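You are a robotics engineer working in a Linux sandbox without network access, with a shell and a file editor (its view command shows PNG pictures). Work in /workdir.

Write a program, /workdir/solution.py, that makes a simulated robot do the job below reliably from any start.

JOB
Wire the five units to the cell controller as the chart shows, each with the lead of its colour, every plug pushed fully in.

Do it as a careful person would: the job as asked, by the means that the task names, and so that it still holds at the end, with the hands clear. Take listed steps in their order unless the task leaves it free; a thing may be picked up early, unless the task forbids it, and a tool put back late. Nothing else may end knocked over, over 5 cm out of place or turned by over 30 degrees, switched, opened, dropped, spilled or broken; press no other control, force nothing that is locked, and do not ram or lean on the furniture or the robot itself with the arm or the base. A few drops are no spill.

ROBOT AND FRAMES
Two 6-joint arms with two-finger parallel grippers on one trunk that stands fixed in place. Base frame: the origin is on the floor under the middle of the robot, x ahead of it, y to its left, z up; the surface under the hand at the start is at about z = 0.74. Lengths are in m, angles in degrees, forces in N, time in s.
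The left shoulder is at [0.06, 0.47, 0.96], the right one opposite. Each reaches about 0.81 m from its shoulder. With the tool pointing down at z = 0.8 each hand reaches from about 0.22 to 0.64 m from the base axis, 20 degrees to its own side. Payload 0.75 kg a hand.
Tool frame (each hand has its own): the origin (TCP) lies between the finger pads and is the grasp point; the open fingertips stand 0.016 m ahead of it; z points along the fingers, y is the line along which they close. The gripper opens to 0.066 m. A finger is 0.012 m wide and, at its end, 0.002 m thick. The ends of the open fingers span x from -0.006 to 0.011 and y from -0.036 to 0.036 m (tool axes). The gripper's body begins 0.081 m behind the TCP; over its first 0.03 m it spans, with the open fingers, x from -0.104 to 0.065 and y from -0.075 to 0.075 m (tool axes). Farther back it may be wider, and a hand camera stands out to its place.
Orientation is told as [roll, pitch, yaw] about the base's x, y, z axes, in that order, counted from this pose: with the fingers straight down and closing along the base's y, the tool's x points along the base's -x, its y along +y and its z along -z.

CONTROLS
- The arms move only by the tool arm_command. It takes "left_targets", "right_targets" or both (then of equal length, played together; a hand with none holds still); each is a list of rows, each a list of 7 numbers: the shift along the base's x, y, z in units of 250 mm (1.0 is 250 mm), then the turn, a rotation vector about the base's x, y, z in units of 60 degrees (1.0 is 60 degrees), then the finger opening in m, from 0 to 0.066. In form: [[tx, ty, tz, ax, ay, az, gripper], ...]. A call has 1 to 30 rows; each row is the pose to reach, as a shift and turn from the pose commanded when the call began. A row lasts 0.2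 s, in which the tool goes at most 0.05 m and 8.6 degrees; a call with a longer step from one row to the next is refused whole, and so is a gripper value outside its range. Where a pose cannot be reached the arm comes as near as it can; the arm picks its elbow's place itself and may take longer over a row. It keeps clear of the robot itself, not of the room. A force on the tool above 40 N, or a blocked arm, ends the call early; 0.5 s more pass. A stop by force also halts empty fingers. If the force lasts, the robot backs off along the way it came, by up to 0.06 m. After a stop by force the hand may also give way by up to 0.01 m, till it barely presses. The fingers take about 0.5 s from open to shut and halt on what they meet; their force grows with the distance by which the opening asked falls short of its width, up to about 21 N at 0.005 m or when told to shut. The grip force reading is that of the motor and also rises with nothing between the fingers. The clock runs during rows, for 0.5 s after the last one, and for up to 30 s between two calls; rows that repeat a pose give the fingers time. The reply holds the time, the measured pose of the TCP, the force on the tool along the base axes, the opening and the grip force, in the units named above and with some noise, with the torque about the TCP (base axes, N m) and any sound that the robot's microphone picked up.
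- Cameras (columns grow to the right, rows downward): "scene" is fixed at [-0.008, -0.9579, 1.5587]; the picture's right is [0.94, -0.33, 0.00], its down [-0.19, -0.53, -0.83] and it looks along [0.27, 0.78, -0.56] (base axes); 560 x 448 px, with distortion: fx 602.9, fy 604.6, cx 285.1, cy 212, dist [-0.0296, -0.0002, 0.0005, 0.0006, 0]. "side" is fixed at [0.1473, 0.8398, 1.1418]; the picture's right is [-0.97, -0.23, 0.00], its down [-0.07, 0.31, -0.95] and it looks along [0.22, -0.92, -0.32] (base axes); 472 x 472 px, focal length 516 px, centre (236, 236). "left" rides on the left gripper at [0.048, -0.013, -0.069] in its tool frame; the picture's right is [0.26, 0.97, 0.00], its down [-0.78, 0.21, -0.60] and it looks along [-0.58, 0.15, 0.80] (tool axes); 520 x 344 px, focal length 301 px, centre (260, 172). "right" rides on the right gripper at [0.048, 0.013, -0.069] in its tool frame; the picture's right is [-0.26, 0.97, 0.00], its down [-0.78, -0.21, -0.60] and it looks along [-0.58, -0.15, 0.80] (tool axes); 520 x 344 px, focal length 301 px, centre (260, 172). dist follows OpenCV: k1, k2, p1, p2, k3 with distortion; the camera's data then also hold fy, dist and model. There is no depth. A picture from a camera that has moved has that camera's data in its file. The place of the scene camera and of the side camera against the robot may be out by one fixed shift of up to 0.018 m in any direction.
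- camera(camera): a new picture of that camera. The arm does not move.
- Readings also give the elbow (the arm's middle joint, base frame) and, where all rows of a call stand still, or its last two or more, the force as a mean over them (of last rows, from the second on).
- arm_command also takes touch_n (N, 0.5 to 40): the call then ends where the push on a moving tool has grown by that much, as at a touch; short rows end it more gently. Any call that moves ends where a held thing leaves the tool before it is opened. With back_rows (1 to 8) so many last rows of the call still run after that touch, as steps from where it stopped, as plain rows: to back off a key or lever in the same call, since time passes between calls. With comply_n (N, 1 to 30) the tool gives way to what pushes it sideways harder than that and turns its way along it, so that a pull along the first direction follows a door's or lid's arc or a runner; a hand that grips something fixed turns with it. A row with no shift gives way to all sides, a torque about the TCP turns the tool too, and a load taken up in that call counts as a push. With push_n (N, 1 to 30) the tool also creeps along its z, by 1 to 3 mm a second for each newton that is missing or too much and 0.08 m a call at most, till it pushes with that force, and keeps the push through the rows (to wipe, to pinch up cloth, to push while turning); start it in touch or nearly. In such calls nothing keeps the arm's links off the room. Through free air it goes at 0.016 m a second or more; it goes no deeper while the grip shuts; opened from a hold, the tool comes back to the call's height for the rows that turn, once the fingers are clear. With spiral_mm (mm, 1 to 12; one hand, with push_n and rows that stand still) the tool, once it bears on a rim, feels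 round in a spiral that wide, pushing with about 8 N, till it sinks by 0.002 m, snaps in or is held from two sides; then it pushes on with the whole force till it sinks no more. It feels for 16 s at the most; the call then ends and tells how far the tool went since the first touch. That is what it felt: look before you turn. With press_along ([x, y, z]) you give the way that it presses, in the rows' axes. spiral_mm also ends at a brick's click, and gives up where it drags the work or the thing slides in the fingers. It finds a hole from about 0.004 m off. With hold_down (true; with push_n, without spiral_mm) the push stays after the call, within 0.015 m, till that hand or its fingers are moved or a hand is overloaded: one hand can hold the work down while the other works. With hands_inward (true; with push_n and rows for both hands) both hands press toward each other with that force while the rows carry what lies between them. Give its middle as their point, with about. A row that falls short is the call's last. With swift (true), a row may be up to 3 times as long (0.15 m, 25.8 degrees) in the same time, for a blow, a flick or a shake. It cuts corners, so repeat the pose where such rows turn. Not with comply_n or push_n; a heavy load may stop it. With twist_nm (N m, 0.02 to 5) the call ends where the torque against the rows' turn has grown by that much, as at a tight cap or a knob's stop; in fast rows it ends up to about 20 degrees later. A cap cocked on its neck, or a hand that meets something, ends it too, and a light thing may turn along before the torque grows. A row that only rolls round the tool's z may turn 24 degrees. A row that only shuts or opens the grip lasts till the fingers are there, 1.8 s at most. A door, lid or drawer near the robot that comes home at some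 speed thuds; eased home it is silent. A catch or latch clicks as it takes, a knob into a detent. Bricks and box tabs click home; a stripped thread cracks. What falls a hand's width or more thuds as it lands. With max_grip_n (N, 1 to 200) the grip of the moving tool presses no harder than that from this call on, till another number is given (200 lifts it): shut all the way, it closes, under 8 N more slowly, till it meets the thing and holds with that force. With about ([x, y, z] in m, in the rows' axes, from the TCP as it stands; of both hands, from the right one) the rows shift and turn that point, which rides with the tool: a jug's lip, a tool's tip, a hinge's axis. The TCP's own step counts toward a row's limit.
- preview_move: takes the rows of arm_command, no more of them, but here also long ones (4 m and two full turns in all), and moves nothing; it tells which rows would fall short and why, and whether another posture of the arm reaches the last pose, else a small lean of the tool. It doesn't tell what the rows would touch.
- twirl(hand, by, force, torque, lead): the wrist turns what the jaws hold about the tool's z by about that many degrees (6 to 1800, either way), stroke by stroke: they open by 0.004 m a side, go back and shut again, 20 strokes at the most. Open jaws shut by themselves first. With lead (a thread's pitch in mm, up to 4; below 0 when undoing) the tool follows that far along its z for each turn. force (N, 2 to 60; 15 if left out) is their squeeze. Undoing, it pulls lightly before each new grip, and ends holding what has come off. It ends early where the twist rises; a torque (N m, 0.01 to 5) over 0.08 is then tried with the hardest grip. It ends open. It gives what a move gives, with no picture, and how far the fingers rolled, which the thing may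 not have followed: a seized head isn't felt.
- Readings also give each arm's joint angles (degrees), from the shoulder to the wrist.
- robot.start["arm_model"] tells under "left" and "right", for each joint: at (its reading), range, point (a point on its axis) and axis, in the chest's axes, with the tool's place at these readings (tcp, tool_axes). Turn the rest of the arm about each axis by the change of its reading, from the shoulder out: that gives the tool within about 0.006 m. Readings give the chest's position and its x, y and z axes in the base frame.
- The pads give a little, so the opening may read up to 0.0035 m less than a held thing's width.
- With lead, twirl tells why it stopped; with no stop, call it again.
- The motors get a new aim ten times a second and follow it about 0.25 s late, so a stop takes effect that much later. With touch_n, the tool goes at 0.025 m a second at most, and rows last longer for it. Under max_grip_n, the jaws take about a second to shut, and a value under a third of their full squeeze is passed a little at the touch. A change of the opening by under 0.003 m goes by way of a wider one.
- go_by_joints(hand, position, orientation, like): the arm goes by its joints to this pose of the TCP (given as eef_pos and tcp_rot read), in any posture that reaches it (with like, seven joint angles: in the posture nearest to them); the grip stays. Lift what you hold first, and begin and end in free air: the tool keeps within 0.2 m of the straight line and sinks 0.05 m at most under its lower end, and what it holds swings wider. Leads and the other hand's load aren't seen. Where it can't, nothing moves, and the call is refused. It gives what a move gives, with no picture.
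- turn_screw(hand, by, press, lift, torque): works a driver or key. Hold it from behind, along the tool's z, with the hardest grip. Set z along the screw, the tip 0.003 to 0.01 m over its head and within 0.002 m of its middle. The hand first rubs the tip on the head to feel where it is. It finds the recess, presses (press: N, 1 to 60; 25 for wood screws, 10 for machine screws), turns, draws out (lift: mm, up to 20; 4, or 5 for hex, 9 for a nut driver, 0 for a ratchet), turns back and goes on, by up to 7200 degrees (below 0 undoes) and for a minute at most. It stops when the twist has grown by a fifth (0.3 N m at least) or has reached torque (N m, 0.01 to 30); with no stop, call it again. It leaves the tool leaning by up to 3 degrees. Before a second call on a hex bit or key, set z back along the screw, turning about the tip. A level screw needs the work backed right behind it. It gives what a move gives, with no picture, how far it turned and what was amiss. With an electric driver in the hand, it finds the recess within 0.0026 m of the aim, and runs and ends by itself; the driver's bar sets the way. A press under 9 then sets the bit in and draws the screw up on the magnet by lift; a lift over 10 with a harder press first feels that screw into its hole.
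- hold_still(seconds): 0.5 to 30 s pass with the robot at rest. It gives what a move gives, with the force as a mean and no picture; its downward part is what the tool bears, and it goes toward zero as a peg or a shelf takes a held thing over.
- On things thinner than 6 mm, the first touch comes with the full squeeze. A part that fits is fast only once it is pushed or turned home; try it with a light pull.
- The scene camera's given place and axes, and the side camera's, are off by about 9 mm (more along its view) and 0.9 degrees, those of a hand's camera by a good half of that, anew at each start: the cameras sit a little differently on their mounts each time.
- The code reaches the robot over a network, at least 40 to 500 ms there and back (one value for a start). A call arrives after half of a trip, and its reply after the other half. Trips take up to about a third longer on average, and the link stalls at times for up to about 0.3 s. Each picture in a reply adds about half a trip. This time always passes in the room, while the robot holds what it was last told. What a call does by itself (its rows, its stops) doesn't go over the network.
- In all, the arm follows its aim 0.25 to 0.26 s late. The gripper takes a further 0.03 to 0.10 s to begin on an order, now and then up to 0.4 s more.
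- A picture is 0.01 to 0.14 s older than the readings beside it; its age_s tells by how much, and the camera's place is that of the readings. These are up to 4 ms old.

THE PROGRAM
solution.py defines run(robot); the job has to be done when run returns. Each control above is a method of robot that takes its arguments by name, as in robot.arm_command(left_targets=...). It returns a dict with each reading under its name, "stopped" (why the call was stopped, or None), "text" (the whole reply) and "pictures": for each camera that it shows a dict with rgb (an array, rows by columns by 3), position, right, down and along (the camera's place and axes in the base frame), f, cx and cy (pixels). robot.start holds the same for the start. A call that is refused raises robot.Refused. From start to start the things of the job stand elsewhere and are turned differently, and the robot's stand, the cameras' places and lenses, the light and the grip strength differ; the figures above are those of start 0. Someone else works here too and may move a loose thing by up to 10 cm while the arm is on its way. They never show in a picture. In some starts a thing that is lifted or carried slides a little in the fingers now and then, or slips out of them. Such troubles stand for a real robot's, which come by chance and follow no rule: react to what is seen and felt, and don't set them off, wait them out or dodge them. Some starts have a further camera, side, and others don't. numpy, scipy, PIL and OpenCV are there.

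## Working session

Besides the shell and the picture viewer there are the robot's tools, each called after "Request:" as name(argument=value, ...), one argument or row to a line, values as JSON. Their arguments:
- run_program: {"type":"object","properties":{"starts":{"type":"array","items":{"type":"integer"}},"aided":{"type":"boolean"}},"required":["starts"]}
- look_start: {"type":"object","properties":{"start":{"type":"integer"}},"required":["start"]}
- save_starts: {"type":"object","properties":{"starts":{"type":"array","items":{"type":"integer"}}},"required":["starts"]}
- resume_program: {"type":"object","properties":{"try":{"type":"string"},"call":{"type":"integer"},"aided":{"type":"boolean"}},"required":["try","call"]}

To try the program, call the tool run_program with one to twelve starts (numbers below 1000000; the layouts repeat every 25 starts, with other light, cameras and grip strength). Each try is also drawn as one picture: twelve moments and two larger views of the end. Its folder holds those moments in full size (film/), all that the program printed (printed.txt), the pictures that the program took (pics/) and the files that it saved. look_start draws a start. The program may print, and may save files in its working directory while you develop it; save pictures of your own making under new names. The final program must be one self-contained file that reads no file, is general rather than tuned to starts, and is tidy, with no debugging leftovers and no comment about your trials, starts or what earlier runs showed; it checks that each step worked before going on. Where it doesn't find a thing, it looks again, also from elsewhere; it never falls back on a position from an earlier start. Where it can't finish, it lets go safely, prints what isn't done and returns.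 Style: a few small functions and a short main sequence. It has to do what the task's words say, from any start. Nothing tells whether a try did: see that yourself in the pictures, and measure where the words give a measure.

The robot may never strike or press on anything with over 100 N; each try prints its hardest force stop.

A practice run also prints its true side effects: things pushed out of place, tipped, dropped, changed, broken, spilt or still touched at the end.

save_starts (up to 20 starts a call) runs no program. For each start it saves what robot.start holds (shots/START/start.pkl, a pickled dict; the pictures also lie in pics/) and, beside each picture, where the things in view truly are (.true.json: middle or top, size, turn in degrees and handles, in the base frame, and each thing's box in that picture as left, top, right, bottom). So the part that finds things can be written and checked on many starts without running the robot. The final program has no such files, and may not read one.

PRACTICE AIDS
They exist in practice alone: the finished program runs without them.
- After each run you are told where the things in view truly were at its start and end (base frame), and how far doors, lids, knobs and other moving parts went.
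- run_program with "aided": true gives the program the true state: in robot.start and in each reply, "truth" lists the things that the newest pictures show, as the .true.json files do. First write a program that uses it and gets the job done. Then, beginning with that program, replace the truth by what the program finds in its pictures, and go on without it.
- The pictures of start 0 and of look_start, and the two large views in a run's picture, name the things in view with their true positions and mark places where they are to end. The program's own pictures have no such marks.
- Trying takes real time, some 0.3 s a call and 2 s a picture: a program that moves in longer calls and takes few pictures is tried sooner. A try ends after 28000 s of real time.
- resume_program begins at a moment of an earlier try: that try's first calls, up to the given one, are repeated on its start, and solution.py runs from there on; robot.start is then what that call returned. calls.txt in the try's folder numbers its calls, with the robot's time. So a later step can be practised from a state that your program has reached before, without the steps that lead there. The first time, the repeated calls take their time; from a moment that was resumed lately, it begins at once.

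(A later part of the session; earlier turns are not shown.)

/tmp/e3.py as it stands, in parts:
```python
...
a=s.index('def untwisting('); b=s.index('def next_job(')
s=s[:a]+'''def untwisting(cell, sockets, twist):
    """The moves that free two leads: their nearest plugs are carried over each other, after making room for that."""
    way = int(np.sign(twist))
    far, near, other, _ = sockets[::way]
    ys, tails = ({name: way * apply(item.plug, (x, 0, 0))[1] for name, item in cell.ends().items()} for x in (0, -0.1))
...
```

Request:
run_program(
  starts=[258,251,261,262,267,268,271,273,274,269,270,255],
)

```text
start 258: the program ran to its end; ended at 954 s after 629 calls; force stops 0; side effects: none; picture: runs/028_start258/film.png
truly, at the start (base frame, m): blue lead middle [0.312, 0.369, 0.743]; blue plug middle [0.447, 0.351, 0.747], turned -113.0 degrees; blue plug middle [0.42, 0.286, 0.747], turned -113.0 degrees; red lead middle [0.298, 0.202, 0.743]; red plug middle [0.431, 0.232, 0.747], turned -92.0 degrees; red plug middle [0.429, 0.162, 0.747], turned -92.0 degrees; black lead middle [0.374, 0.095, 0.743]; black plug middle [0.517, 0.108, 0.747], turned -120.0 degrees; black plug middle [0.482, 0.047, 0.747], turned -120.0 degrees; yellow lead middle [0.376, -0.086, 0.743]; yellow plug middle [0.489, -0.009, 0.747], turned -70.0 degrees; yellow plug middle [0.513, -0.075, 0.747], turned -71.0 degrees; green lead middle [0.361, -0.205, 0.743]; green plug middle [0.496, -0.184, 0.747], turned -96.0 degrees; green plug middle [0.488, -0.254, 0.747], turned -96.0 degrees
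truly, at the end (base frame, m): blue lead middle [0.415, -0.026, 0.757]; blue plug middle [0.531, 0.105, 0.782], turned -90.0 degrees; blue plug middle [0.53, -0.17, 0.781], turned -89.0 degrees; red lead middle [0.405, 0.246, 0.756]; red plug middle [0.53, 0.35, 0.781], turned -90.0 degrees; red plug middle [0.531, 0.155, 0.781], turned -90.0 degrees; black lead middle [0.428, -0.167, 0.758]; black plug middle [0.53, 0.005, 0.782], turned -89.0 degrees; black plug middle [0.531, -0.32, 0.782], turned -90.0 degrees; yellow lead middle [0.406, 0.155, 0.754]; yellow plug middle [0.53, 0.245, 0.781], turned -90.0 degrees; yellow plug middle [0.53, 0.055, 0.781], turned -91.0 degrees; green lead middle [0.404, -0.178, 0.753]; green plug middle [0.53, -0.095, 0.781], turned -89.0 degrees; green plug middle [0.53, -0.245, 0.781], turned -90.0 degrees
truly, parts that move: brown mailer right inner wall turns from 90 (shut) to 0 (open) degrees: 0 at the start, 0 to 0 on the way, 0 at the end
[40] TWIST None 18 ['yellow', 'green']
[76] TWIST 2.0 29 ['yellow', 'green']
[628] CHECKED 0 [] {'LAMP': 9.9, 'OUT 3': 9.3, 'HORN': 10.0, '24 V': 9.8, 'SUPPLY': 9.7, 'STOP': 8.8, 'IN 2': 9.0, 'OUT 1': 9.1, 'IN 1': 10.0, 'DOOR': 9.1}
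sim s 953 calls 629 real s 1083 cpu 72

start 251: the program ran to its end; ended at 688 s after 514 calls; force stops 0; side effects: none; picture: runs/028_start251/film.png
truly, at the start (base frame, m): blue lead middle [0.27, 0.347, 0.743]; blue plug middle [0.391, 0.408, 0.747], turned -78.0 degrees; blue plug middle [0.406, 0.339, 0.747], turned -78.0 degrees; red lead middle [0.292, 0.141, 0.744]; red plug middle [0.412, 0.207, 0.747], turned -71.0 degrees; red plug middle [0.428, 0.139, 0.747], turned -74.0 degrees; black lead middle [0.27, 0.053, 0.743]; black plug middle [0.406, 0.043, 0.747], turned -104.0 degrees; black plug middle [0.384, -0.023, 0.747], turned -110.0 degrees; yellow lead middle [0.332, 0.003, 0.743]; yellow plug middle [0.467, -0.029, 0.747], turned -116.0 degrees; yellow plug middle [0.432, -0.089, 0.747], turned -118.0 degrees; green lead middle [0.323, -0.169, 0.743]; green plug middle [0.458, -0.187, 0.747], turned -113.0 degrees; green plug middle [0.431, -0.252, 0.747], turned -113.0 degrees; wiring chart middle [0.711, 0.029, 0.873], turned -99.0 degrees
truly, at the end (base frame, m): blue lead middle [0.365, -0.026, 0.757]; blue plug middle [0.48, 0.105, 0.781], turned -90.0 degrees; blue plug middle [0.48, -0.17, 0.781], turned -89.0 degrees; red lead middle [0.355, 0.246, 0.756]; red plug middle [0.48, 0.35, 0.781], turned -90.0 degrees; red plug middle [0.48, 0.155, 0.781], turned -90.0 degrees; black lead middle [0.376, -0.157, 0.759]; black plug middle [0.481, 0.005, 0.782], turned -90.0 degrees; black plug middle [0.481, -0.32, 0.781], turned -90.0 degrees; yellow lead middle [0.355, 0.159, 0.755]; yellow plug middle [0.48, 0.245, 0.781], turned -90.0 degrees; yellow plug middle [0.48, 0.056, 0.781], turned -92.0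 degrees; green lead middle [0.353, -0.178, 0.754]; green plug middle [0.48, -0.095, 0.781], turned -89.0 degrees; green plug middle [0.48, -0.245, 0.781], turned -90.0 degrees
truly, parts that move: brown mailer right inner wall turns from 90 (shut) to 0 (open) degrees: 0 at the start, 0 to 0 on the way, 0 at the end
[36] TWIST 1.0 16 ['black', 'yellow']
[513] CHECKED 0 [] {'24 V': 10.0, 'SUPPLY': 9.3, 'STOP': 9.2, 'LAMP': 9.6, 'OUT 3': 9.3, 'OUT 1': 9.9, 'IN 2': 9.7, 'HORN': 10.0, 'IN 1': 9.9, 'DOOR': 9.1}
sim s 688 calls 514 real s 847 cpu 51

start 261: the program ran to its end; ended at 734 s after 547 calls; force stops 0; side effects: none; picture: runs/028_start261/film.png
truly, at the start (base frame, m): blue lead middle [0.301, 0.22, 0.743]; blue plug middle [0.436, 0.199, 0.747], turned -114.0 degrees; blue plug middle [0.407, 0.135, 0.747], turned -114.0 degrees; red lead middle [0.379, 0.127, 0.743]; red plug middle [0.515, 0.136, 0.747], turned -101.0 degrees; red plug middle [0.502, 0.067, 0.747], turned -101.0 degrees; black lead middle [0.332, -0.12, 0.743]; black plug middle [0.461, -0.075, 0.747], turned -86.0 degrees; black plug middle [0.466, -0.145, 0.747], turned -86.0 degrees; yellow lead middle [0.379, -0.26, 0.743]; yellow plug middle [0.515, -0.251, 0.747], turned -101.0 degrees; yellow plug middle [0.501, -0.319, 0.747], turned -101.0 degrees; green lead middle [0.309, -0.401, 0.743]; green plug middle [0.436, -0.351, 0.747], turned -84.0 degrees; green plug middle [0.444, -0.421, 0.747], turned -84.0 degrees
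truly, at the end (base frame, m): blue lead middle [0.415, -0.187, 0.757]; blue plug middle [0.53, -0.045, 0.781], turned -89.0 degrees; blue plug middle [0.53, -0.32, 0.781], turned -90.0 degrees; red lead middle [0.405, 0.095, 0.756]; red plug middle [0.53, 0.2, 0.781], turned -91.0 degrees; red plug middle [0.53, 0.005, 0.782], turned -90.0 degrees; black lead middle [0.425, -0.306, 0.758]; black plug middle [0.53, -0.145, 0.781], turned -90.0 degrees; black plug middle [0.53, -0.47, 0.781], turned -89.0 degrees; yellow lead middle [0.405, -0.01, 0.756]; yellow plug middle [0.53, 0.095, 0.781], turned -91.0 degrees; yellow plug middle [0.53, -0.095, 0.781], turned -89.0 degrees; green lead middle [0.404, -0.333, 0.754]; green plug middle [0.53, -0.245, 0.781], turned -89.0 degrees; green plug middle [0.53, -0.395, 0.781], turned -90.0 degrees
truly, parts that move: brown mailer right inner wall turns from 90 (shut) to 0 (open) degrees: 0 at the start, 0 to 0 on the way, 0 at the end
[34] TWIST -1.0 15 ['blue', 'red']
[546] CHECKED 0 [] {'24 V': 10.0, 'SUPPLY': 9.8, 'OUT 1': 9.0, 'IN 2': 9.5, 'STOP': 8.8, 'LAMP': 9.7, 'OUT 3': 8.9, 'HORN': 10.0, 'DOOR': 10.0, 'IN 1': 9.3}
sim s 734 calls 547 real s 855 cpu 59

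start 262: the program ran to its end; ended at 823 s after 596 calls; force stops 0; side effects: none; picture: runs/028_start262/film.png
truly, at the start (base frame, m): blue lead middle [0.338, 0.42, 0.743]; blue plug middle [0.474, 0.421, 0.747], turned -105.0 degrees; blue plug middle [0.456, 0.353, 0.747], turned -105.0 degrees; red lead middle [0.304, 0.102, 0.743]; red plug middle [0.418, 0.177, 0.747], turned -72.0 degrees; red plug middle [0.44, 0.11, 0.747], turned -72.0 degrees; black lead middle [0.326, -0.015, 0.743]; black plug middle [0.447, 0.048, 0.747], turned -77.0 degrees; black plug middle [0.461, -0.019, 0.747], turned -81.0 degrees; yellow lead middle [0.306, -0.106, 0.743]; yellow plug middle [0.441, -0.118, 0.747], turned -107.0 degrees; yellow plug middle [0.418, -0.183, 0.747], turned -110.0 degrees; green lead middle [0.294, -0.26, 0.743]; green plug middle [0.428, -0.287, 0.747], turned -116.0 degrees; green plug middle [0.396, -0.35, 0.747], turned -116.0 degrees; wiring chart middle [0.739, 0.047, 0.873], turned -89.0 degrees
truly, at the end (base frame, m): blue lead middle [0.365, -0.023, 0.757]; blue plug middle [0.48, 0.105, 0.781], turned -90.0 degrees; blue plug middle [0.48, -0.17, 0.781], turned -90.0 degrees; red lead middle [0.355, 0.253, 0.755]; red plug middle [0.48, 0.35, 0.781], turned -90.0 degrees; red plug middle [0.48, 0.155, 0.781], turned -90.0 degrees; black lead middle [0.376, -0.157, 0.759]; black plug middle [0.481, 0.005, 0.782], turned -90.0 degrees; black plug middle [0.481, -0.32, 0.782], turned -90.0 degrees; yellow lead middle [0.357, 0.153, 0.755]; yellow plug middle [0.48, 0.245, 0.781], turned -91.0 degrees; yellow plug middle [0.48, 0.056, 0.781], turned -91.0 degrees; green lead middle [0.353, -0.164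, 0.754]; green plug middle [0.48, -0.095, 0.781], turned -89.0 degrees; green plug middle [0.48, -0.245, 0.781], turned -89.0 degrees
truly, parts that move: brown mailer right inner wall turns from 90 (shut) to 0 (open) degrees: 0 at the start, 0 to 0 on the way, 0 at the end
[40] TWIST 2.0 18 ['black', 'yellow']
[595] CHECKED 0 [] {'SUPPLY': 9.3, '24 V': 9.6, 'OUT 3': 9.6, 'LAMP': 9.7, 'OUT 1': 10.0, 'IN 2': 9.5, 'STOP': 8.9, 'HORN': 10.0, 'IN 1': 9.1, 'DOOR': 9.2}
sim s 823 calls 596 real s 965 cpu 61

start 267: the program ran to its end; ended at 981 s after 596 calls; force stops 0; side effects: none; picture: runs/028_start267/film.png
truly, at the start (base frame, m): blue lead middle [0.358, 0.41, 0.743]; blue plug middle [0.484, 0.459, 0.747], turned -82.0 degrees; blue plug middle [0.493, 0.389, 0.747], turned -85.0 degrees; red lead middle [0.353, 0.329, 0.743]; red plug middle [0.487, 0.296, 0.747], turned -118.0 degrees; red plug middle [0.452, 0.236, 0.747], turned -119.0 degrees; black lead middle [0.377, 0.047, 0.743]; black plug middle [0.499, 0.11, 0.747], turned -78.0 degrees; black plug middle [0.513, 0.041, 0.747], turned -78.0 degrees; yellow lead middle [0.32, 0.014, 0.743]; yellow plug middle [0.455, -0.006, 0.747], turned -107.0 degrees; yellow plug middle [0.427, -0.069, 0.747], turned -115.0 degrees; green lead middle [0.345, -0.112, 0.743]; green plug middle [0.472, -0.16, 0.747], turned -125.0 degrees; green plug middle [0.431, -0.217, 0.747], turned -126.0 degrees; wiring chart middle [0.749, -0.012, 0.873], turned -98.0 degrees
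truly, at the end (base frame, m): blue lead middle [0.415, 0.023, 0.758]; blue plug middle [0.53, 0.155, 0.781], turned -158.0 degrees; blue plug middle [0.53, -0.12, 0.781], turned -90.0 degrees; red lead middle [0.405, 0.298, 0.755]; red plug middle [0.53, 0.4, 0.781], turned -90.0 degrees; red plug middle [0.53, 0.205, 0.781], turned -91.0 degrees; black lead middle [0.425, -0.107, 0.759]; black plug middle [0.53, 0.055, 0.782], turned -90.0 degrees; black plug middle [0.53, -0.27, 0.781], turned -90.0 degrees; yellow lead middle [0.405, 0.192, 0.755]; yellow plug middle [0.53, 0.295, 0.781], turned -89.0 degrees; yellow plug middle [0.531, 0.105, 0.781], turned -90.0 degrees; green lead middle [0.403, -0.127, 0.754]; green plug middle [0.53, -0.045, 0.781], turned -90.0 degrees; green plug middle [0.53, -0.195, 0.781], turned -90.0 degrees
truly, parts that move: brown mailer right inner wall turns from 90 (shut) to 0 (open) degrees: 0 at the start, 0 to 0 on the way, 0 at the end
[36] TWIST 2.0 16 ['blue', 'red']
[574] CHECKED 0 [] {'24 V': 9.1, 'SUPPLY': 9.1, 'LAMP': 10.0, 'OUT 3': 9.0, 'OUT 1': 9.0, 'IN 2': 9.5, 'STOP': 8.4, 'HORN': 10.0, 'IN 1': 9.3, 'DOOR': 9.5}
[595] CHECKED 0 [] {'24 V': 9.2, 'SUPPLY': 9.1, 'LAMP': 10.0, 'OUT 3': 9.2, 'OUT 1': 9.1, 'IN 2': 9.9, 'STOP': 8.8, 'HORN': 10.0, 'IN 1': 9.6, 'DOOR': 9.5}
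sim s 981 calls 596 real s 1075 cpu 57

start 268: the program ran to its end; ended at 954 s after 627 calls; force stops 0; side effects: none; picture: runs/028_start268/film.png
truly, at the start (base frame, m): blue lead middle [0.331, 0.255, 0.743]; blue plug middle [0.439, 0.339, 0.747], turned -70.0 degrees; blue plug middle [0.465, 0.272, 0.747], turned -64.0 degrees; red lead middle [0.33, 0.203, 0.743]; red plug middle [0.465, 0.182, 0.747], turned -114.0 degrees; red plug middle [0.436, 0.118, 0.747], turned -114.0 degrees; black lead middle [0.335, -0.034, 0.743]; black plug middle [0.436, 0.057, 0.747], turned -63.0 degrees; black plug middle [0.468, -0.006, 0.747], turned -61.0 degrees; yellow lead middle [0.272, -0.106, 0.743]; yellow plug middle [0.39, -0.037, 0.747], turned -75.0 degrees; yellow plug middle [0.409, -0.105, 0.747], turned -75.0 degrees; green lead middle [0.311, -0.368, 0.743]; green plug middle [0.422, -0.288, 0.747], turned -69.0 degrees; green plug middle [0.447, -0.354, 0.747], turned -69.0 degrees; wiring chart middle [0.71, 0.155, 0.873], turned -101.0 degrees
truly, at the end (base frame, m): blue lead middle [0.365, -0.026, 0.757]; blue plug middle [0.481, 0.105, 0.782], turned -90.0 degrees; blue plug middle [0.48, -0.17, 0.781], turned -90.0 degrees; red lead middle [0.355, 0.255, 0.757]; red plug middle [0.481, 0.35, 0.782], turned -90.0 degrees; red plug middle [0.48, 0.155, 0.782], turned -90.0 degrees; black lead middle [0.376, -0.157, 0.759]; black plug middle [0.481, 0.005, 0.782], turned -90.0 degrees; black plug middle [0.481, -0.32, 0.782], turned -90.0 degrees; yellow lead middle [0.354, 0.159, 0.758]; yellow plug middle [0.48, 0.245, 0.781], turned -90.0 degrees; yellow plug middle [0.48, 0.056, 0.781], turned -91.0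 degrees; green lead middle [0.353, -0.167, 0.754]; green plug middle [0.48, -0.095, 0.781], turned -89.0 degrees; green plug middle [0.481, -0.245, 0.781], turned -90.0 degrees
[34] TWIST -2.0 15 ['blue', 'red']
[38] TWIST -1.0 17 ['black', 'yellow']
[605] CHECKED 0 [] {'SUPPLY': 10.0, '24 V': 10.0, 'STOP': 8.7, 'OUT 3': 9.2, 'LAMP': 10.0, 'OUT 1': 10.0, 'IN 2': 9.2, 'HORN': 10.0, 'IN 1': 10.0, 'DOOR': 9.3}
[626] CHECKED 0 [] {'SUPPLY': 9.9, '24 V': 10.0, 'STOP': 8.7, 'OUT 3': 9.1, 'LAMP': 10.0, 'OUT 1': 10.0, 'IN 2': 9.1, 'HORN': 10.0, 'IN 1': 10.0, 'DOOR': 9.3}
sim s 954 calls 627 real s 1070 cpu 63

start 271: the program ran to its end; ended at 1024 s after 581 calls; force stops 0; side effects: none; picture: runs/028_start271/film.png
truly, at the start (base frame, m): blue lead middle [0.344, 0.194, 0.743]; blue plug middle [0.443, 0.288, 0.747], turned -61.0 degrees; blue plug middle [0.476, 0.226, 0.747], turned -61.0 degrees; red lead middle [0.27, 0.022, 0.743]; red plug middle [0.396, 0.059, 0.747], turned -89.0 degrees; red plug middle [0.407, -0.008, 0.747], turned -93.0 degrees; black lead middle [0.366, -0.001, 0.743]; black plug middle [0.502, 0.013, 0.747], turned -99.0 degrees; black plug middle [0.49, -0.056, 0.747], turned -98.0 degrees; yellow lead middle [0.339, -0.199, 0.743]; yellow plug middle [0.459, -0.133, 0.747], turned -76.0 degrees; yellow plug middle [0.476, -0.201, 0.747], turned -76.0 degrees; green lead middle [0.264, -0.234, 0.743]; green plug middle [0.387, -0.291, 0.748], turned -128.0 degrees; green plug middle [0.344, -0.346, 0.747], turned -128.0 degrees; wiring chart middle [0.752, 0.026, 0.873], turned -96.0 degrees
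truly, at the end (base frame, m): blue lead middle [0.415, -0.076, 0.757]; blue plug middle [0.531, 0.055, 0.782], turned -90.0 degrees; blue plug middle [0.53, -0.22, 0.781], turned -90.0 degrees; red lead middle [0.432, 0.188, 0.758]; red plug middle [0.53, 0.105, 0.781], turned -91.0 degrees; red plug middle [0.531, 0.3, 0.782], turned -90.0 degrees; black lead middle [0.426, -0.207, 0.759]; black plug middle [0.531, -0.045, 0.782], turned -91.0 degrees; black plug middle [0.53, -0.37, 0.781], turned -89.0 degrees; yellow lead middle [0.405, 0.107, 0.756]; yellow plug middle [0.531, 0.195, 0.782], turned -90.0 degrees; yellow plug middle [0.531, 0.005, 0.782], turned -90.0 degrees; green lead middle [0.404, -0.21, 0.754]; green plug middle [0.53, -0.145, 0.781], turned -90.0 degrees; green plug middle [0.53, -0.295, 0.781], turned -89.0 degrees
truly, parts that move: brown mailer right inner wall turns from 90 (shut) to 0 (open) degrees: 0 at the start, 0 to 0 on the way, 0 at the end
[32] TWIST 1.0 14 ['red', 'black']
[580] CHECKED 0 [] {'SUPPLY': 10.0, '24 V': 8.8, 'STOP': 9.8, 'OUT 3': 9.6, 'LAMP': 9.9, 'OUT 1': 9.9, 'IN 2': 9.5, 'HORN': 10.0, 'IN 1': 9.8, 'DOOR': 9.3}
sim s 1024 calls 581 real s 1051 cpu 59

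start 273: the program ran to its end; ended at 937 s after 667 calls; force stops 0; side effects: none; picture: runs/028_start273/film.png
truly, at the start (base frame, m): blue lead middle [0.314, 0.199, 0.744]; blue plug middle [0.415, 0.292, 0.747], turned -61.0 degrees; blue plug middle [0.445, 0.23, 0.747], turned -64.0 degrees; red lead middle [0.29, 0.118, 0.745]; red plug middle [0.415, 0.166, 0.748], turned -82.0 degrees; red plug middle [0.428, 0.097, 0.747], turned -86.0 degrees; black lead middle [0.361, 0.106, 0.743]; black plug middle [0.497, 0.129, 0.747], turned -96.0 degrees; black plug middle [0.486, 0.06, 0.747], turned -91.0 degrees; yellow lead middle [0.298, -0.175, 0.743]; yellow plug middle [0.427, -0.134, 0.747], turned -87.0 degrees; yellow plug middle [0.431, -0.204, 0.747], turned -87.0 degrees; green lead middle [0.36, -0.274, 0.743]; green plug middle [0.502, -0.257, 0.747], turned -117.0 degrees; green plug middle [0.47, -0.319, 0.747], turned -117.0 degrees; wiring chart middle [0.724, -0.041, 0.873], turned -93.0 degrees
truly, at the end (base frame, m): blue lead middle [0.416, -0.073, 0.757]; blue plug middle [0.53, 0.055, 0.781], turned -91.0 degrees; blue plug middle [0.53, -0.22, 0.781], turned -89.0 degrees; red lead middle [0.405, 0.198, 0.757]; red plug middle [0.531, 0.3, 0.782], turned -91.0 degrees; red plug middle [0.53, 0.105, 0.781], turned -91.0 degrees; black lead middle [0.426, -0.209, 0.757]; black plug middle [0.53, -0.045, 0.781], turned -89.0 degrees; black plug middle [0.53, -0.37, 0.781], turned -90.0 degrees; yellow lead middle [0.405, 0.095, 0.756]; yellow plug middle [0.53, 0.195, 0.781], turned -90.0 degrees; yellow plug middle [0.53, 0.005, 0.781], turned -91.0 degrees; green lead middle [0.405, -0.237,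 0.753]; green plug middle [0.53, -0.145, 0.781], turned -89.0 degrees; green plug middle [0.53, -0.295, 0.781], turned -89.0 degrees
truly, parts that move: brown mailer right inner wall turns from 90 (shut) to 0 (open) degrees: 0 at the start, 0 to 0 on the way, 0 at the end
[32] TWIST 1.0 14 ['red', 'black']
[220] Trying again: the red plug could not be gripped
[245] Trying again: the red plug could not be gripped
[666] CHECKED 0 [] {'24 V': 10.0, 'SUPPLY': 10.0, 'OUT 3': 9.0, 'LAMP': 9.4, 'HORN': 10.0, 'OUT 1': 9.1, 'IN 2': 9.2, 'STOP': 9.2, 'IN 1': 9.2, 'DOOR': 9.4}
sim s 937 calls 667 real s 1129 cpu 70

start 274: the program ran to its end; ended at 1048 s after 719 calls; force stops 0; side effects: none; picture: runs/028_start274/film.png
truly, at the start (base frame, m): blue lead middle [0.268, 0.22, 0.743]; blue plug middle [0.346, 0.33, 0.748], turned -44.0 degrees; blue plug middle [0.392, 0.277, 0.747], turned -52.0 degrees; red lead middle [0.309, 0.235, 0.743]; red plug middle [0.443, 0.211, 0.747], turned -116.0 degrees; red plug middle [0.413, 0.147, 0.747], turned -113.0 degrees; black lead middle [0.369, -0.017, 0.743]; black plug middle [0.492, 0.039, 0.747], turned -85.0 degrees; black plug middle [0.504, -0.031, 0.747], turned -81.0 degrees; yellow lead middle [0.316, -0.042, 0.744]; yellow plug middle [0.447, -0.08, 0.747], turned -120.0 degrees; yellow plug middle [0.411, -0.14, 0.747], turned -119.0 degrees; green lead middle [0.385, -0.17, 0.743]; green plug middle [0.517, -0.201, 0.747], turned -119.0 degrees; green plug middle [0.485, -0.264, 0.747], turned -119.0 degrees
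truly, at the end (base frame, m): blue lead middle [0.414, -0.028, 0.758]; blue plug middle [0.53, 0.105, 0.781], turned -91.0 degrees; blue plug middle [0.53, -0.17, 0.781], turned -90.0 degrees; red lead middle [0.406, 0.262, 0.756]; red plug middle [0.53, 0.35, 0.782], turned -91.0 degrees; red plug middle [0.53, 0.155, 0.781], turned -91.0 degrees; black lead middle [0.427, -0.159, 0.759]; black plug middle [0.531, 0.005, 0.782], turned -90.0 degrees; black plug middle [0.531, -0.32, 0.782], turned -90.0 degrees; yellow lead middle [0.405, 0.143, 0.756]; yellow plug middle [0.531, 0.245, 0.782], turned -90.0 degrees; yellow plug middle [0.531, 0.055, 0.782], turned -91.0 degrees; green lead middle [0.403, -0.179, 0.754]; green plug middle [0.53, -0.095, 0.781], turned -89.0 degrees; green plug middle [0.53, -0.245, 0.781], turned -89.0 degrees
truly, parts that move: brown mailer right inner wall turns from 90 (shut) to 0 (open) degrees: 0 at the start, 0 to 0 on the way, 0 at the end
[40] TWIST -2.0 18 ['blue', 'red']
[46] TWIST None 21 ['yellow', 'green']
[81] TWIST -2.0 32 ['blue', 'red']
[87] TWIST 1.0 35 ['yellow', 'green']
[176] Trying again: the yellow plug could not be gripped
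[358] Trying again: the yellow plug could not be gripped
[697] CHECKED 0 [] {'SUPPLY': 9.7, '24 V': 9.9, 'LAMP': 10.0, 'OUT 3': 9.9, 'HORN': 10.0, 'OUT 1': 8.0, 'IN 2': 9.9, 'STOP': 9.0, 'IN 1': 9.7, 'DOOR': 9.9}
[718] CHECKED 0 [] {'SUPPLY': 9.6, '24 V': 9.8, 'LAMP': 10.0, 'OUT 3': 9.6, 'HORN': 10.0, 'OUT 1': 8.0, 'IN 2': 9.8, 'STOP': 9.1, 'IN 1': 9.6, 'DOOR': 10.0}
sim s 1048 calls 719 real s 1132 cpu 83

start 269: the program ran to its end; ended at 915 s after 586 calls; force stops 0; side effects: none; picture: runs/028_start269/film.png
truly, at the start (base frame, m): blue lead middle [0.335, 0.27, 0.743]; blue plug middle [0.469, 0.295, 0.747], turned -94.0 degrees; blue plug middle [0.464, 0.226, 0.747], turned -94.0 degrees; red lead middle [0.346, 0.136, 0.743]; red plug middle [0.478, 0.173, 0.747], turned -89.0 degrees; red plug middle [0.479, 0.103, 0.747], turned -89.0 degrees; black lead middle [0.376, -0.139, 0.743]; black plug middle [0.46, -0.032, 0.748], turned -54.0 degrees; black plug middle [0.503, -0.088, 0.747], turned -53.0 degrees; yellow lead middle [0.348, -0.102, 0.743]; yellow plug middle [0.474, -0.156, 0.747], turned -127.0 degrees; yellow plug middle [0.43, -0.21, 0.747], turned -131.0 degrees; green lead middle [0.273, -0.377, 0.743]; green plug middle [0.384, -0.298, 0.747], turned -69.0 degrees; green plug middle [0.408, -0.363, 0.747], turned -69.0 degrees; wiring chart middle [0.743, -0.024, 0.873], turned -83.0 degrees
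truly, at the end (base frame, m): blue lead middle [0.415, -0.074, 0.757]; blue plug middle [0.53, 0.055, 0.781], turned -91.0 degrees; blue plug middle [0.53, -0.22, 0.781], turned -90.0 degrees; red lead middle [0.405, 0.197, 0.756]; red plug middle [0.53, 0.3, 0.781], turned -90.0 degrees; red plug middle [0.53, 0.105, 0.781], turned -91.0 degrees; black lead middle [0.432, -0.206, 0.772]; black plug middle [0.53, -0.045, 0.781], turned 91.0 degrees; black plug middle [0.531, -0.37, 0.781], turned 90.0 degrees; yellow lead middle [0.406, 0.113, 0.756]; yellow plug middle [0.53, 0.195, 0.781], turned -91.0 degrees; yellow plug middle [0.53, 0.005, 0.781], turned -91.0 degrees; green lead middle [0.403, -0.212, 0.754]; green plug middle [0.53, -0.145, 0.781], turned -90.0 degrees; green plug middle [0.53, -0.295, 0.781], turned -89.0 degrees
truly, parts that move: brown mailer right inner wall turns from 90 (shut) to 0 (open) degrees: 0 at the start, 0 to 0 on the way, 0 at the end
[36] TWIST 2.0 16 ['black', 'yellow']
[585] CHECKED 0 [] {'24 V': 9.8, 'SUPPLY': 9.4, 'STOP': 8.9, 'OUT 3': 9.1, 'LAMP': 9.6, 'OUT 1': 9.5, 'IN 2': 9.1, 'HORN': 10.0, 'IN 1': 9.7, 'DOOR': 9.7}
sim s 915 calls 586 real s 992 cpu 61

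start 270: the program ran to its end; ended at 785 s after 586 calls; force stops 0; side effects: none; picture: runs/028_start270/film.png
truly, at the start (base frame, m): blue lead middle [0.362, 0.303, 0.743]; blue plug middle [0.499, 0.296, 0.747], turned -107.0 degrees; blue plug middle [0.476, 0.231, 0.747], turned -112.0 degrees; red lead middle [0.392, 0.189, 0.744]; red plug middle [0.522, 0.157, 0.747], turned -117.0 degrees; red plug middle [0.492, 0.094, 0.747], turned -116.0 degrees; black lead middle [0.325, 0.014, 0.743]; black plug middle [0.46, -0.009, 0.747], turned -115.0 degrees; black plug middle [0.43, -0.073, 0.747], turned -115.0 degrees; yellow lead middle [0.374, -0.133, 0.744]; yellow plug middle [0.51, -0.134, 0.747], turned -106.0 degrees; yellow plug middle [0.491, -0.201, 0.747], turned -105.0 degrees; green lead middle [0.364, -0.215, 0.743]; green plug middle [0.493, -0.257, 0.747], turned -123.0 degrees; green plug middle [0.455, -0.316, 0.747], turned -123.0 degrees
truly, at the end (base frame, m): blue lead middle [0.414, -0.078, 0.758]; blue plug middle [0.53, 0.055, 0.782], turned -90.0 degrees; blue plug middle [0.53, -0.22, 0.781], turned -90.0 degrees; red lead middle [0.405, 0.199, 0.757]; red plug middle [0.531, 0.3, 0.782], turned -90.0 degrees; red plug middle [0.531, 0.105, 0.782], turned -91.0 degrees; black lead middle [0.425, -0.207, 0.76]; black plug middle [0.529, -0.045, 0.782], turned -91.0 degrees; black plug middle [0.531, -0.37, 0.782], turned -89.0 degrees; yellow lead middle [0.405, 0.106, 0.756]; yellow plug middle [0.531, 0.195, 0.782], turned -90.0 degrees; yellow plug middle [0.53, 0.006, 0.781], turned -93.0 degrees; green lead middle [0.403, -0.228, 0.754]; green plug middle [0.53, -0.145, 0.781], turned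 -89.0 degrees; green plug middle [0.53, -0.295, 0.781], turned -89.0 degrees
truly, parts that move: brown mailer right inner wall turns from 90 (shut) to 0 (open) degrees: 0 at the start, 0 to 0 on the way, 0 at the end
[543] CHECKED 0 [] {'24 V': 10.0, 'SUPPLY': 10.0, 'STOP': 9.7, 'LAMP': 10.0, 'OUT 3': 9.2, 'OUT 1': 8.2, 'IN 2': 9.8, 'HORN': 10.0, 'IN 1': 8.9, 'DOOR': 9.9}
[564] CHECKED 0 [] {'24 V': 10.0, 'SUPPLY': 10.0, 'STOP': 9.1, 'LAMP': 10.0, 'OUT 3': 9.3, 'OUT 1': 8.4, 'IN 2': 9.5, 'HORN': 10.0, 'IN 1': 8.6, 'DOOR': 9.9}
[585] CHECKED 0 [] {'24 V': 10.0, 'SUPPLY': 10.0, 'STOP': 9.7, 'LAMP': 10.0, 'OUT 3': 9.2, 'OUT 1': 8.8, 'IN 2': 9.8, 'HORN': 10.0, 'IN 1': 9.1, 'DOOR': 10.0}
sim s 785 calls 586 real s 948 cpu 58

start 255: the program ran to its end; ended at 717 s after 542 calls; force stops 0; side effects: none; picture: runs/028_start255/film.png
truly, at the start (base frame, m): blue lead middle [0.316, 0.312, 0.743]; blue plug middle [0.447, 0.276, 0.747], turned -120.0 degrees; blue plug middle [0.412, 0.215, 0.747], turned -120.0 degrees; red lead middle [0.334, 0.035, 0.744]; red plug middle [0.467, 0.07, 0.747], turned -92.0 degrees; red plug middle [0.465, 0.0, 0.747], turned -93.0 degrees; black lead middle [0.344, -0.043, 0.743]; black plug middle [0.474, -0.081, 0.747], turned -120.0 degrees; black plug middle [0.438, -0.141, 0.747], turned -121.0 degrees; yellow lead middle [0.369, -0.185, 0.743]; yellow plug middle [0.508, -0.169, 0.747], turned -94.0 degrees; yellow plug middle [0.491, -0.239, 0.747], turned -94.0 degrees; green lead middle [0.388, -0.306, 0.743]; green plug middle [0.522, -0.326, 0.747], turned -111.0 degrees; green plug middle [0.495, -0.39, 0.747], turned -114.0 degrees
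truly, at the end (base frame, m): blue lead middle [0.414, -0.131, 0.757]; blue plug middle [0.53, 0.005, 0.781], turned -90.0 degrees; blue plug middle [0.53, -0.27, 0.781], turned -89.0 degrees; red lead middle [0.405, 0.158, 0.756]; red plug middle [0.53, 0.25, 0.781], turned -90.0 degrees; red plug middle [0.531, 0.055, 0.782], turned -90.0 degrees; black lead middle [0.426, -0.256, 0.759]; black plug middle [0.531, -0.095, 0.782], turned -90.0 degrees; black plug middle [0.53, -0.42, 0.781], turned -90.0 degrees; yellow lead middle [0.405, 0.053, 0.756]; yellow plug middle [0.531, 0.145, 0.782], turned -90.0 degrees; yellow plug middle [0.53, -0.045, 0.781], turned -90.0 degrees; green lead middle [0.403, -0.264, 0.754]; green plug middle [0.531, -0.195, 0.782], turned -89.0 degrees; green plug middle [0.53, -0.345, 0.781], turned -89.0 degrees
truly, parts that move: brown mailer right inner wall turns from 90 (shut) to 0 (open) degrees: 0 at the start, 0 to 0 on the way, 0 at the end
[508] CHECKED 0 [] {'SUPPLY': 10.0, '24 V': 10.0, 'IN 2': 9.9, 'STOP': 8.7, 'OUT 3': 9.8, 'LAMP': 9.5, 'OUT 1': 8.0, 'HORN': 10.0, 'IN 1': 9.6, 'DOOR': 9.7}
[541] CHECKED 0 [] {'SUPPLY': 10.0, '24 V': 10.0, 'IN 2': 10.0, 'STOP': 9.1, 'OUT 3': 9.7, 'LAMP': 9.6, 'OUT 1': 9.9, 'HORN': 10.0, 'IN 1': 9.8, 'DOOR': 9.2}
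sim s 716 calls 542 real s 857 cpu 51
```

```bash
cd /workdir; nproc; free -g | head -2; for s in 267 269 270 274; do echo $s; grep -E "^ look|seated (black|blue)|CHECKED" runs/028_start$s/log.txt | tail -10 | cut -c1-170; done; echo; grep -n -E "== (push|enter).*OUT 1|SOUND|seated black" -A0 runs/028_start270/log.txt | cut -c1-200
```

```text
2
               total        used        free      shared  buff/cache   available
Mem:               3           0           3           0           0           3
267
 look 160 l call 577 seen 0 corr [0. 0. 0. 0. 0. 0.] w 26.0
 look 161 l call 588 seen 0 corr [ 0.   0.4 -0.1  0.1  0.2 -0.1] w 66.0
 look 162 l call 590 seen 0 corr [ 0.8 -0.1  0.6 -0.1  0.1  0.1] w 66.0
   seated blue [-14.4  74.7  41.7  -0.    0.1  -0.3] tip [ 9.6 74.6 41.7] 0.94 d [-0.4 -0.3  0.  -0.   0.1 -0.3]
 look 163 l call 592 seen 1 corr [-0.6 -0.1 -0.  -0.   0.1  0. ] w 66.0
   seated black [-14.9 -25.1  41.7 -10.2   0.5   0.1] tip [  9.1 -25.1  41.5] 0.61 d [-0.9 -0.1  0.  -0.2  0.5  0.2]
 look 164 r call 595 seen 1 corr [ 0.3  0.1  0.3 -0.   0.1 -0. ] w 65.9
   seated black [ -13.3 -349.8   41.6    2.6    0.4    0.1] tip [  10.7 -349.7   41.4] 0.94 d [ 0.7  0.2 -0.1  2.6  0.4  0.1]
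   seated blue [ -14.5 -199.9   41.7    4.9    0.4    2.1] tip [   9.5 -199.    41.5] 0.89 d [-0.5  0.1 -0.   4.9  0.4  2.1]
CHECKED 0 [] {'24 V': 9.2, 'SUPPLY': 9.1, 'LAMP': 10.0, 'OUT 3': 9.2, 'OUT 1': 9.1, 'IN 2': 9.9, 'STOP': 8.8, 'HORN': 10.0, 'IN 1': 9.6, 'DOOR': 9.5}
269
 look 157 r call 570 seen 0 corr [0. 0. 0. 0. 0. 0.] w 14.0
 look 158 l call 578 seen 0 corr [ 0.3  0.7  0.  -0.2  0.1 -0.1] w 65.9
 look 159 l call 580 seen 0 corr [ 0.2 -0.2  0.5 -0.1  0.1 -0. ] w 65.9
   seated blue [-14.3  74.5  41.9  -7.2   0.3  -1.6] tip [ 9.7 73.8 41.9] 0.80 d [-0.3 -0.5  0.1  2.8  0.4 -1.5]
 look 160 r call 583 seen 1 corr [ 1.2 -0.2  0.3 -0.   0.2 -0.2] w 66.3
   seated black [-14.5 -25.   41.7  11.3  -0.3   0.9] tip [  9.5 -24.6  41.8] 0.74 d [-0.5 -0.  -0.   1.3 -0.2  1. ]
 look 161 r call 585 seen 0 corr [ 0.4 -0.2  0.3  0.   0.1 -0. ] w 66.3
   seated black [ -13.5 -349.7   41.4   -7.1    0.2   -0.4] tip [  10.5 -349.9   41.4] 0.96 d [ 0.5  0.3 -0.2  2.9  0.2 -0.4]
   seated blue [ -14.3 -200.    41.6   -7.8    0.7   -2.2] tip [   9.7 -201.    41.4] 0.82 d [-0.3 -0.  -0.1 -7.8  0.7 -2.2]
CHECKED 0 [] {'24 V': 9.8, 'SUPPLY': 9.4, 'STOP': 8.9, 'OUT 3': 9.1, 'LAMP': 9.6, 'OUT 1': 9.5, 'IN 2': 9.1, 'HORN': 10.0, 'IN 1': 9.7, 'DOOR': 9.7}
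270
   seated blue [-14.3  74.4  41.8 -10.6   0.7  -0.8] tip [ 9.7 74.  41.6] 0.94 d [-0.3 -0.6 -0.  -0.6  0.7 -0.7]
 look 157 l call 578 seen 0 corr [ 0.4  0.4  0.1 -0.   0.1 -0. ] w 66.1
 look 158 l call 580 seen 0 corr [ 0.   0.1  0.4 -0.1  0.1  0.1] w 66.1
   seated blue [-14.9  74.4  41.9  -7.3   0.7  -0.5] tip [ 9.1 74.2 41.6] 0.84 d [-0.9 -0.6  0.1  2.7  0.7 -0.4]
 look 159 r call 583 seen 1 corr [-0.1  0.1  0.5  0.1  0.  -0. ] w 66.0
   seated black [-15.2 -25.1  41.6 -29.6   0.6   1.3] tip [  8.8 -24.6  41.2] 0.64 d [-1.2 -0.  -0.1  0.4  0.3  1.4]
 look 160 r call 585 seen 1 corr [ 0.1  0.1 -0.2 -0.1  0.1  0. ] w 66.0
   seated black [ -12.9 -350.    41.7   -8.9    0.8    0.2] tip [  11.1 -349.9   41.3] 0.98 d [ 1.1  0.  -0.   1.1  0.8  0.3]
   seated blue [ -13.9 -200.4   41.7   -8.5    1.2   -1.7] tip [  10.  -201.1   41.3] 0.83 d [ 0.1 -0.4 -0.  -8.5  1.2 -1.7]
CHECKED 0 [] {'24 V': 10.0, 'SUPPLY': 10.0, 'STOP': 9.7, 'LAMP': 10.0, 'OUT 3': 9.2, 'OUT 1': 8.8, 'IN 2': 9.8, 'HORN': 10.0, 'IN 1': 9.1, 'DOOR': 10.0}
274
   seated black [-11.8 -25.3  41.5  18.5   1.1  -2.1] tip [ 12.2 -26.1  40.9] 0.76 d [ 2.2 -0.4 -0.1 -1.5  0.7 -2.2]
 look 194 l call 711 seen 0 corr [ 0.2  0.3 -0.  -0.   0.  -0. ] w 65.9
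 look 195 l call 713 seen 1 corr [ 0.1 -0.3  0.2  0.1  0.1  0.1] w 65.9
   seated blue [-14.4  74.6  41.8   0.4   0.3  -1.6] tip [ 9.6 74.  41.6] 0.80 d [-0.4 -0.4  0.1  0.4  0.3 -1.6]
 look 196 r call 716 seen 1 corr [-0.4  0.4 -0.1 -0.   0.  -0.1] w 65.8
   seated black [-13.8 -24.8  41.8  19.6   0.8   0.3] tip [ 10.2 -24.7  41.5] 0.50 d [ 0.2  0.2  0.  -0.4  0.9  0.1]
 look 197 r call 718 seen 1 corr [ 0.2  0.3  0.  -0.  -0.   0. ] w 65.8
   seated black [ -12.1 -350.1   41.8   -7.1    1.1    0.1] tip [  11.9 -350.1   41.3] 0.96 d [ 1.9 -0.1  0.   2.9  1.1  0.2]
   seated blue [ -14.  -199.9   41.6   -0.2    1.     0. ] tip [  10.  -199.9   41.2] 0.94 d [ 0.   0.1 -0.1 -0.2  1.   0. ]
CHECKED 0 [] {'SUPPLY': 9.6, '24 V': 9.8, 'LAMP': 10.0, 'OUT 3': 9.6, 'HORN': 10.0, 'OUT 1': 8.0, 'IN 2': 9.8, 'STOP': 9.1, 'IN 1': 9.6, 'DOOR': 10.0}

189: SOUND heard snap
--
247: SOUND heard snap
--
383: SOUND heard snap
--
468: SOUND heard snap
--
514: SOUND heard snap
--
581:== enter t=494 call 374 left OUT 1 -30 (0, 0)
--
593:== push_home t=501 call 382 left OUT 1 -30
--
595: SOUND heard snap
--
642: SOUND heard snap
--
690: SOUND heard snap
--
771: SOUND heard snap
--
816: SOUND heard snap
--
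836:   seated black [-15.8 -24.9  41.7 -26.7  -0.3   1.3] tip [  8.2 -24.3  41.7] 0.68 d [-1.8  0.1  0.1  3.3 -0.6  1.2]
--
840:   seated black [ -13.1 -350.1   41.7   -9.     1.     0.1] tip [  10.9 -350.1   41.3] 0.96 d [ 0.9 -0.1  0.   1.   1.   0.2]
--
843:== push_again t=716 call 543 OUT 1
--
847:   seated black [-14.1 -24.2  41.4 -27.9  -0.7  -1.8] tip [  9.9 -24.8  41.9] 0.89 d [-0.1  0.9  0.2  2.1 -0.2 -1.9]
--
852:== push_home t=729 call 550 left OUT 1 -30
--
872:   seated black [-15.6 -25.2  41.5 -28.1  -0.4   0.9] tip [  8.4 -24.8  41.6] 0.68 d [-1.6 -0.1 -0.3  1.9 -0.6  0.7]
--
876:   seated black [ -12.9 -350.    41.7   -9.3    0.9   -0.2] tip [  11.1 -350.1   41.3] 0.96 d [ 1.1 -0.  -0.   0.7  0.9 -0.1]
--
908:   seated black [-15.2 -25.1  41.6 -29.6   0.6   1.3] tip [  8.8 -24.6  41.2] 0.64 d [-1.2 -0.  -0.1  0.4  0.3  1.4]
--
912:   seated black [ -12.9 -350.    41.7   -8.9    0.8    0.2] tip [  11.1 -349.9   41.3] 0.98 d [ 1.1  0.  -0.   1.1  0.8  0.3]
```

```bash
cd /workdir; sed -n '578,602p;843,860p' runs/028_start270/log.txt | cut -c1-200; python - <<'E'
import cv2,numpy as np,glob,os
ims=[]
for s in (267,269,270):
    fs=sorted(glob.glob(f'runs/028_start{s}/pics/*.png'),key=lambda f:int(os.path.basename(f).split('_')[0]))[-3:]
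    ims.append(np.hstack([cv2.imread(f)[::-1,::-1] for f in fs]))
cv2.imwrite('view/a.png',np.vstack(ims))
E
```

```text
     move l   [-1.6  1.   3.4  0.5 -0.5  0.1] q [ 68. -31.  24.  86.] F [-10.1  14.    5.1]
 look 105 l call 374 seen 0 corr [0. 0. 0. 0. 0. 0.] w 14.0
   held black [-64.6 -24.2  53.2 -29.5  -0.9  -0.3] tip [-40.6 -24.2  53.6] 0.81 d [ 0.7  0.2 -0.4 -0.  -0.3 -0.3]
== enter t=494 call 374 left OUT 1 -30 (0, 0)
     move l  None [-0.2 -2.1 -0.6 -0.1 -0.1 -0.2] q [ 61. -23.  25.  77.] F [-12.8  16.6   4.8]
 look 106 l call 376 seen 1 corr [ 0.   0.1 -0.1  0.4 -0.   0.1] w 14.0
   held black [-41.4 -26.8  44.2 -29.6  -0.8   0.2] tip [-17.4 -26.6  44.4] 0.82 d [ 0.4  0.2 -0.2  0.1 -0.7  0.1]
     move l  None [-0.1 -0.6 -0.  -0.3  0.1  0.1] q [ 60. -19.  25.  73.] F [-14.   16.8   3.7]
     move l  None [-0.5 -0.5  1.5 -0.2  0.1  0.2] q [ 59. -18.  26.  71.] F [-14.6  17.3   3. ]
 look 107 l call 379 seen 1 corr [ 0.3 -0.1 -0.1 -0.1 -0.   0.1] w 14.0
   held black [-29.9 -25.7  44.  -30.3   0.7   0. ] tip [ -5.9 -25.8  43.7] 0.82 d [ 0.3 -0.  -0.  -0.   0.7 -0.1]
     move l  None [ 0.3  1.1 -0.1  0.3 -0.  -0.3] q [ 58. -19.  26.  71.] F [-13.2  17.8   5.2]
     move l  3 [-0.8  0.4  0.2  0.   0.3  0.3] q [ 56. -17.  27.  70.] F [-20.5  21.1   5.6]
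 look 108 l call 382 seen 1 corr [0.  0.  0.1 0.  0.  0. ] w 14.0
   held black [-19.4 -24.8  42.1 -30.1   0.3   0.2] tip [  4.6 -24.7  42. ] 0.82 d [ 0.4  0.1 -0.2 -0.1  0.1 -0.2]
== push_home t=501 call 382 left OUT 1 -30
     move l  6 [-2.4  0.5  0.1  0.3  0.4 -0.2] q [ 55. -17.  27.  69.] F [-25.3  22.2   5.6]
 SOUND heard snap
     move l  9 [-1.2  0.4 -0.2  0.1  0.  -0.3] q [ 55. -17.  27.  69.] F [-23.   17.7   4.5]
     move l  0 [ 0.1  0.   0.1 -0.1  0.2  0.2] q [ 54. -16.  27.  69.] F [-10.3  12.3   1.8]
     grip 0.026  w 26.1
     move l   [ 2.6  1.1 -4.8  0.2  0.4  0.1] q [ 65. -20.  25.  73.] F [ 14.8 -18.   -6.5]
== next_job t=508 call 387
     move l   [-0.  -5.4  7.  -1.1  0.1 -0.3] q [97. 22. 81.  6.] F [-0.8 -1.1 -6. ]
 look 109 l call 389 seen 2 corr [-0.4 -0.1  0.3 -0.1  0.  -0. ] w 66.1
== push_again t=716 call 543 OUT 1
     move r   [-0.5  0.1  1.1  0.1  0.5 -0.9] q [92.  1. 88. 23.] F [-3.9 -3.2 -6.6]
     move l   [-2.3  4.2 -5.9  0.6 -0.2 -0.2] q [ 68. -18.  22.  71.] F [-12.6  13.9   5. ]
 look 151 l call 546 seen 1 corr [-0.9 -0.6  0.4  0.3 -0.1 -0. ] w 26.3
   seated black [-14.1 -24.2  41.4 -27.9  -0.7  -1.8] tip [  9.9 -24.8  41.9] 0.89 d [-0.1  0.9  0.2  2.1 -0.2 -1.9]
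     move l   [-2.4 -1.9 -2.1  0.  -0.1 -0.3] q [ 55. -12.  27.  65.] F [-16.3  17.    5.1]
     move l   [ 0.2 -0.4  0.6 -0.2  0.1  0.1] q [ 55. -11.  27.  65.] F [-14.1  15.6   5. ]
     grip 0.0 5 w 15.0
     grip 0.0  w 13.8
== push_home t=729 call 550 left OUT 1 -30
     move l  6 [ 1.9 -0.4  0.   0.  -0.5 -0.4] q [ 55. -11.  26.  65.] F [  8.6 -14.1 -10.2]
     move l  9 [-0.1 -0.3  0.1 -0.1 -0.4 -0.2] q [ 55. -11.  26.  65.] F [-8.8  1.2 -0.1]
     move l  0 [ 0.   0.  -0.  -0.   0.1 -0.2] q [ 55. -11.  26.  64.] F [ 3.5 -5.5 -1.8]
     grip 0.026  w 26.1
     move l   [ 2.7 -0.  -4.   0.3  0.2 -0.1] q [ 66. -14.  23.  67.] F [ 15.7 -17.3  -6. ]
== check_sockets t=735 call 555
     move l   [ 1.  -1.5  7.4 -0.9 -0.4 -0.1] q [104. -35.  68.  65.] F [  7.1 -10.3  -0.7]
 look 152 l call 557 seen 0 corr [ 0.4  0.4 -0.3 -0.1  0.1 -0.1] w 66.0
```

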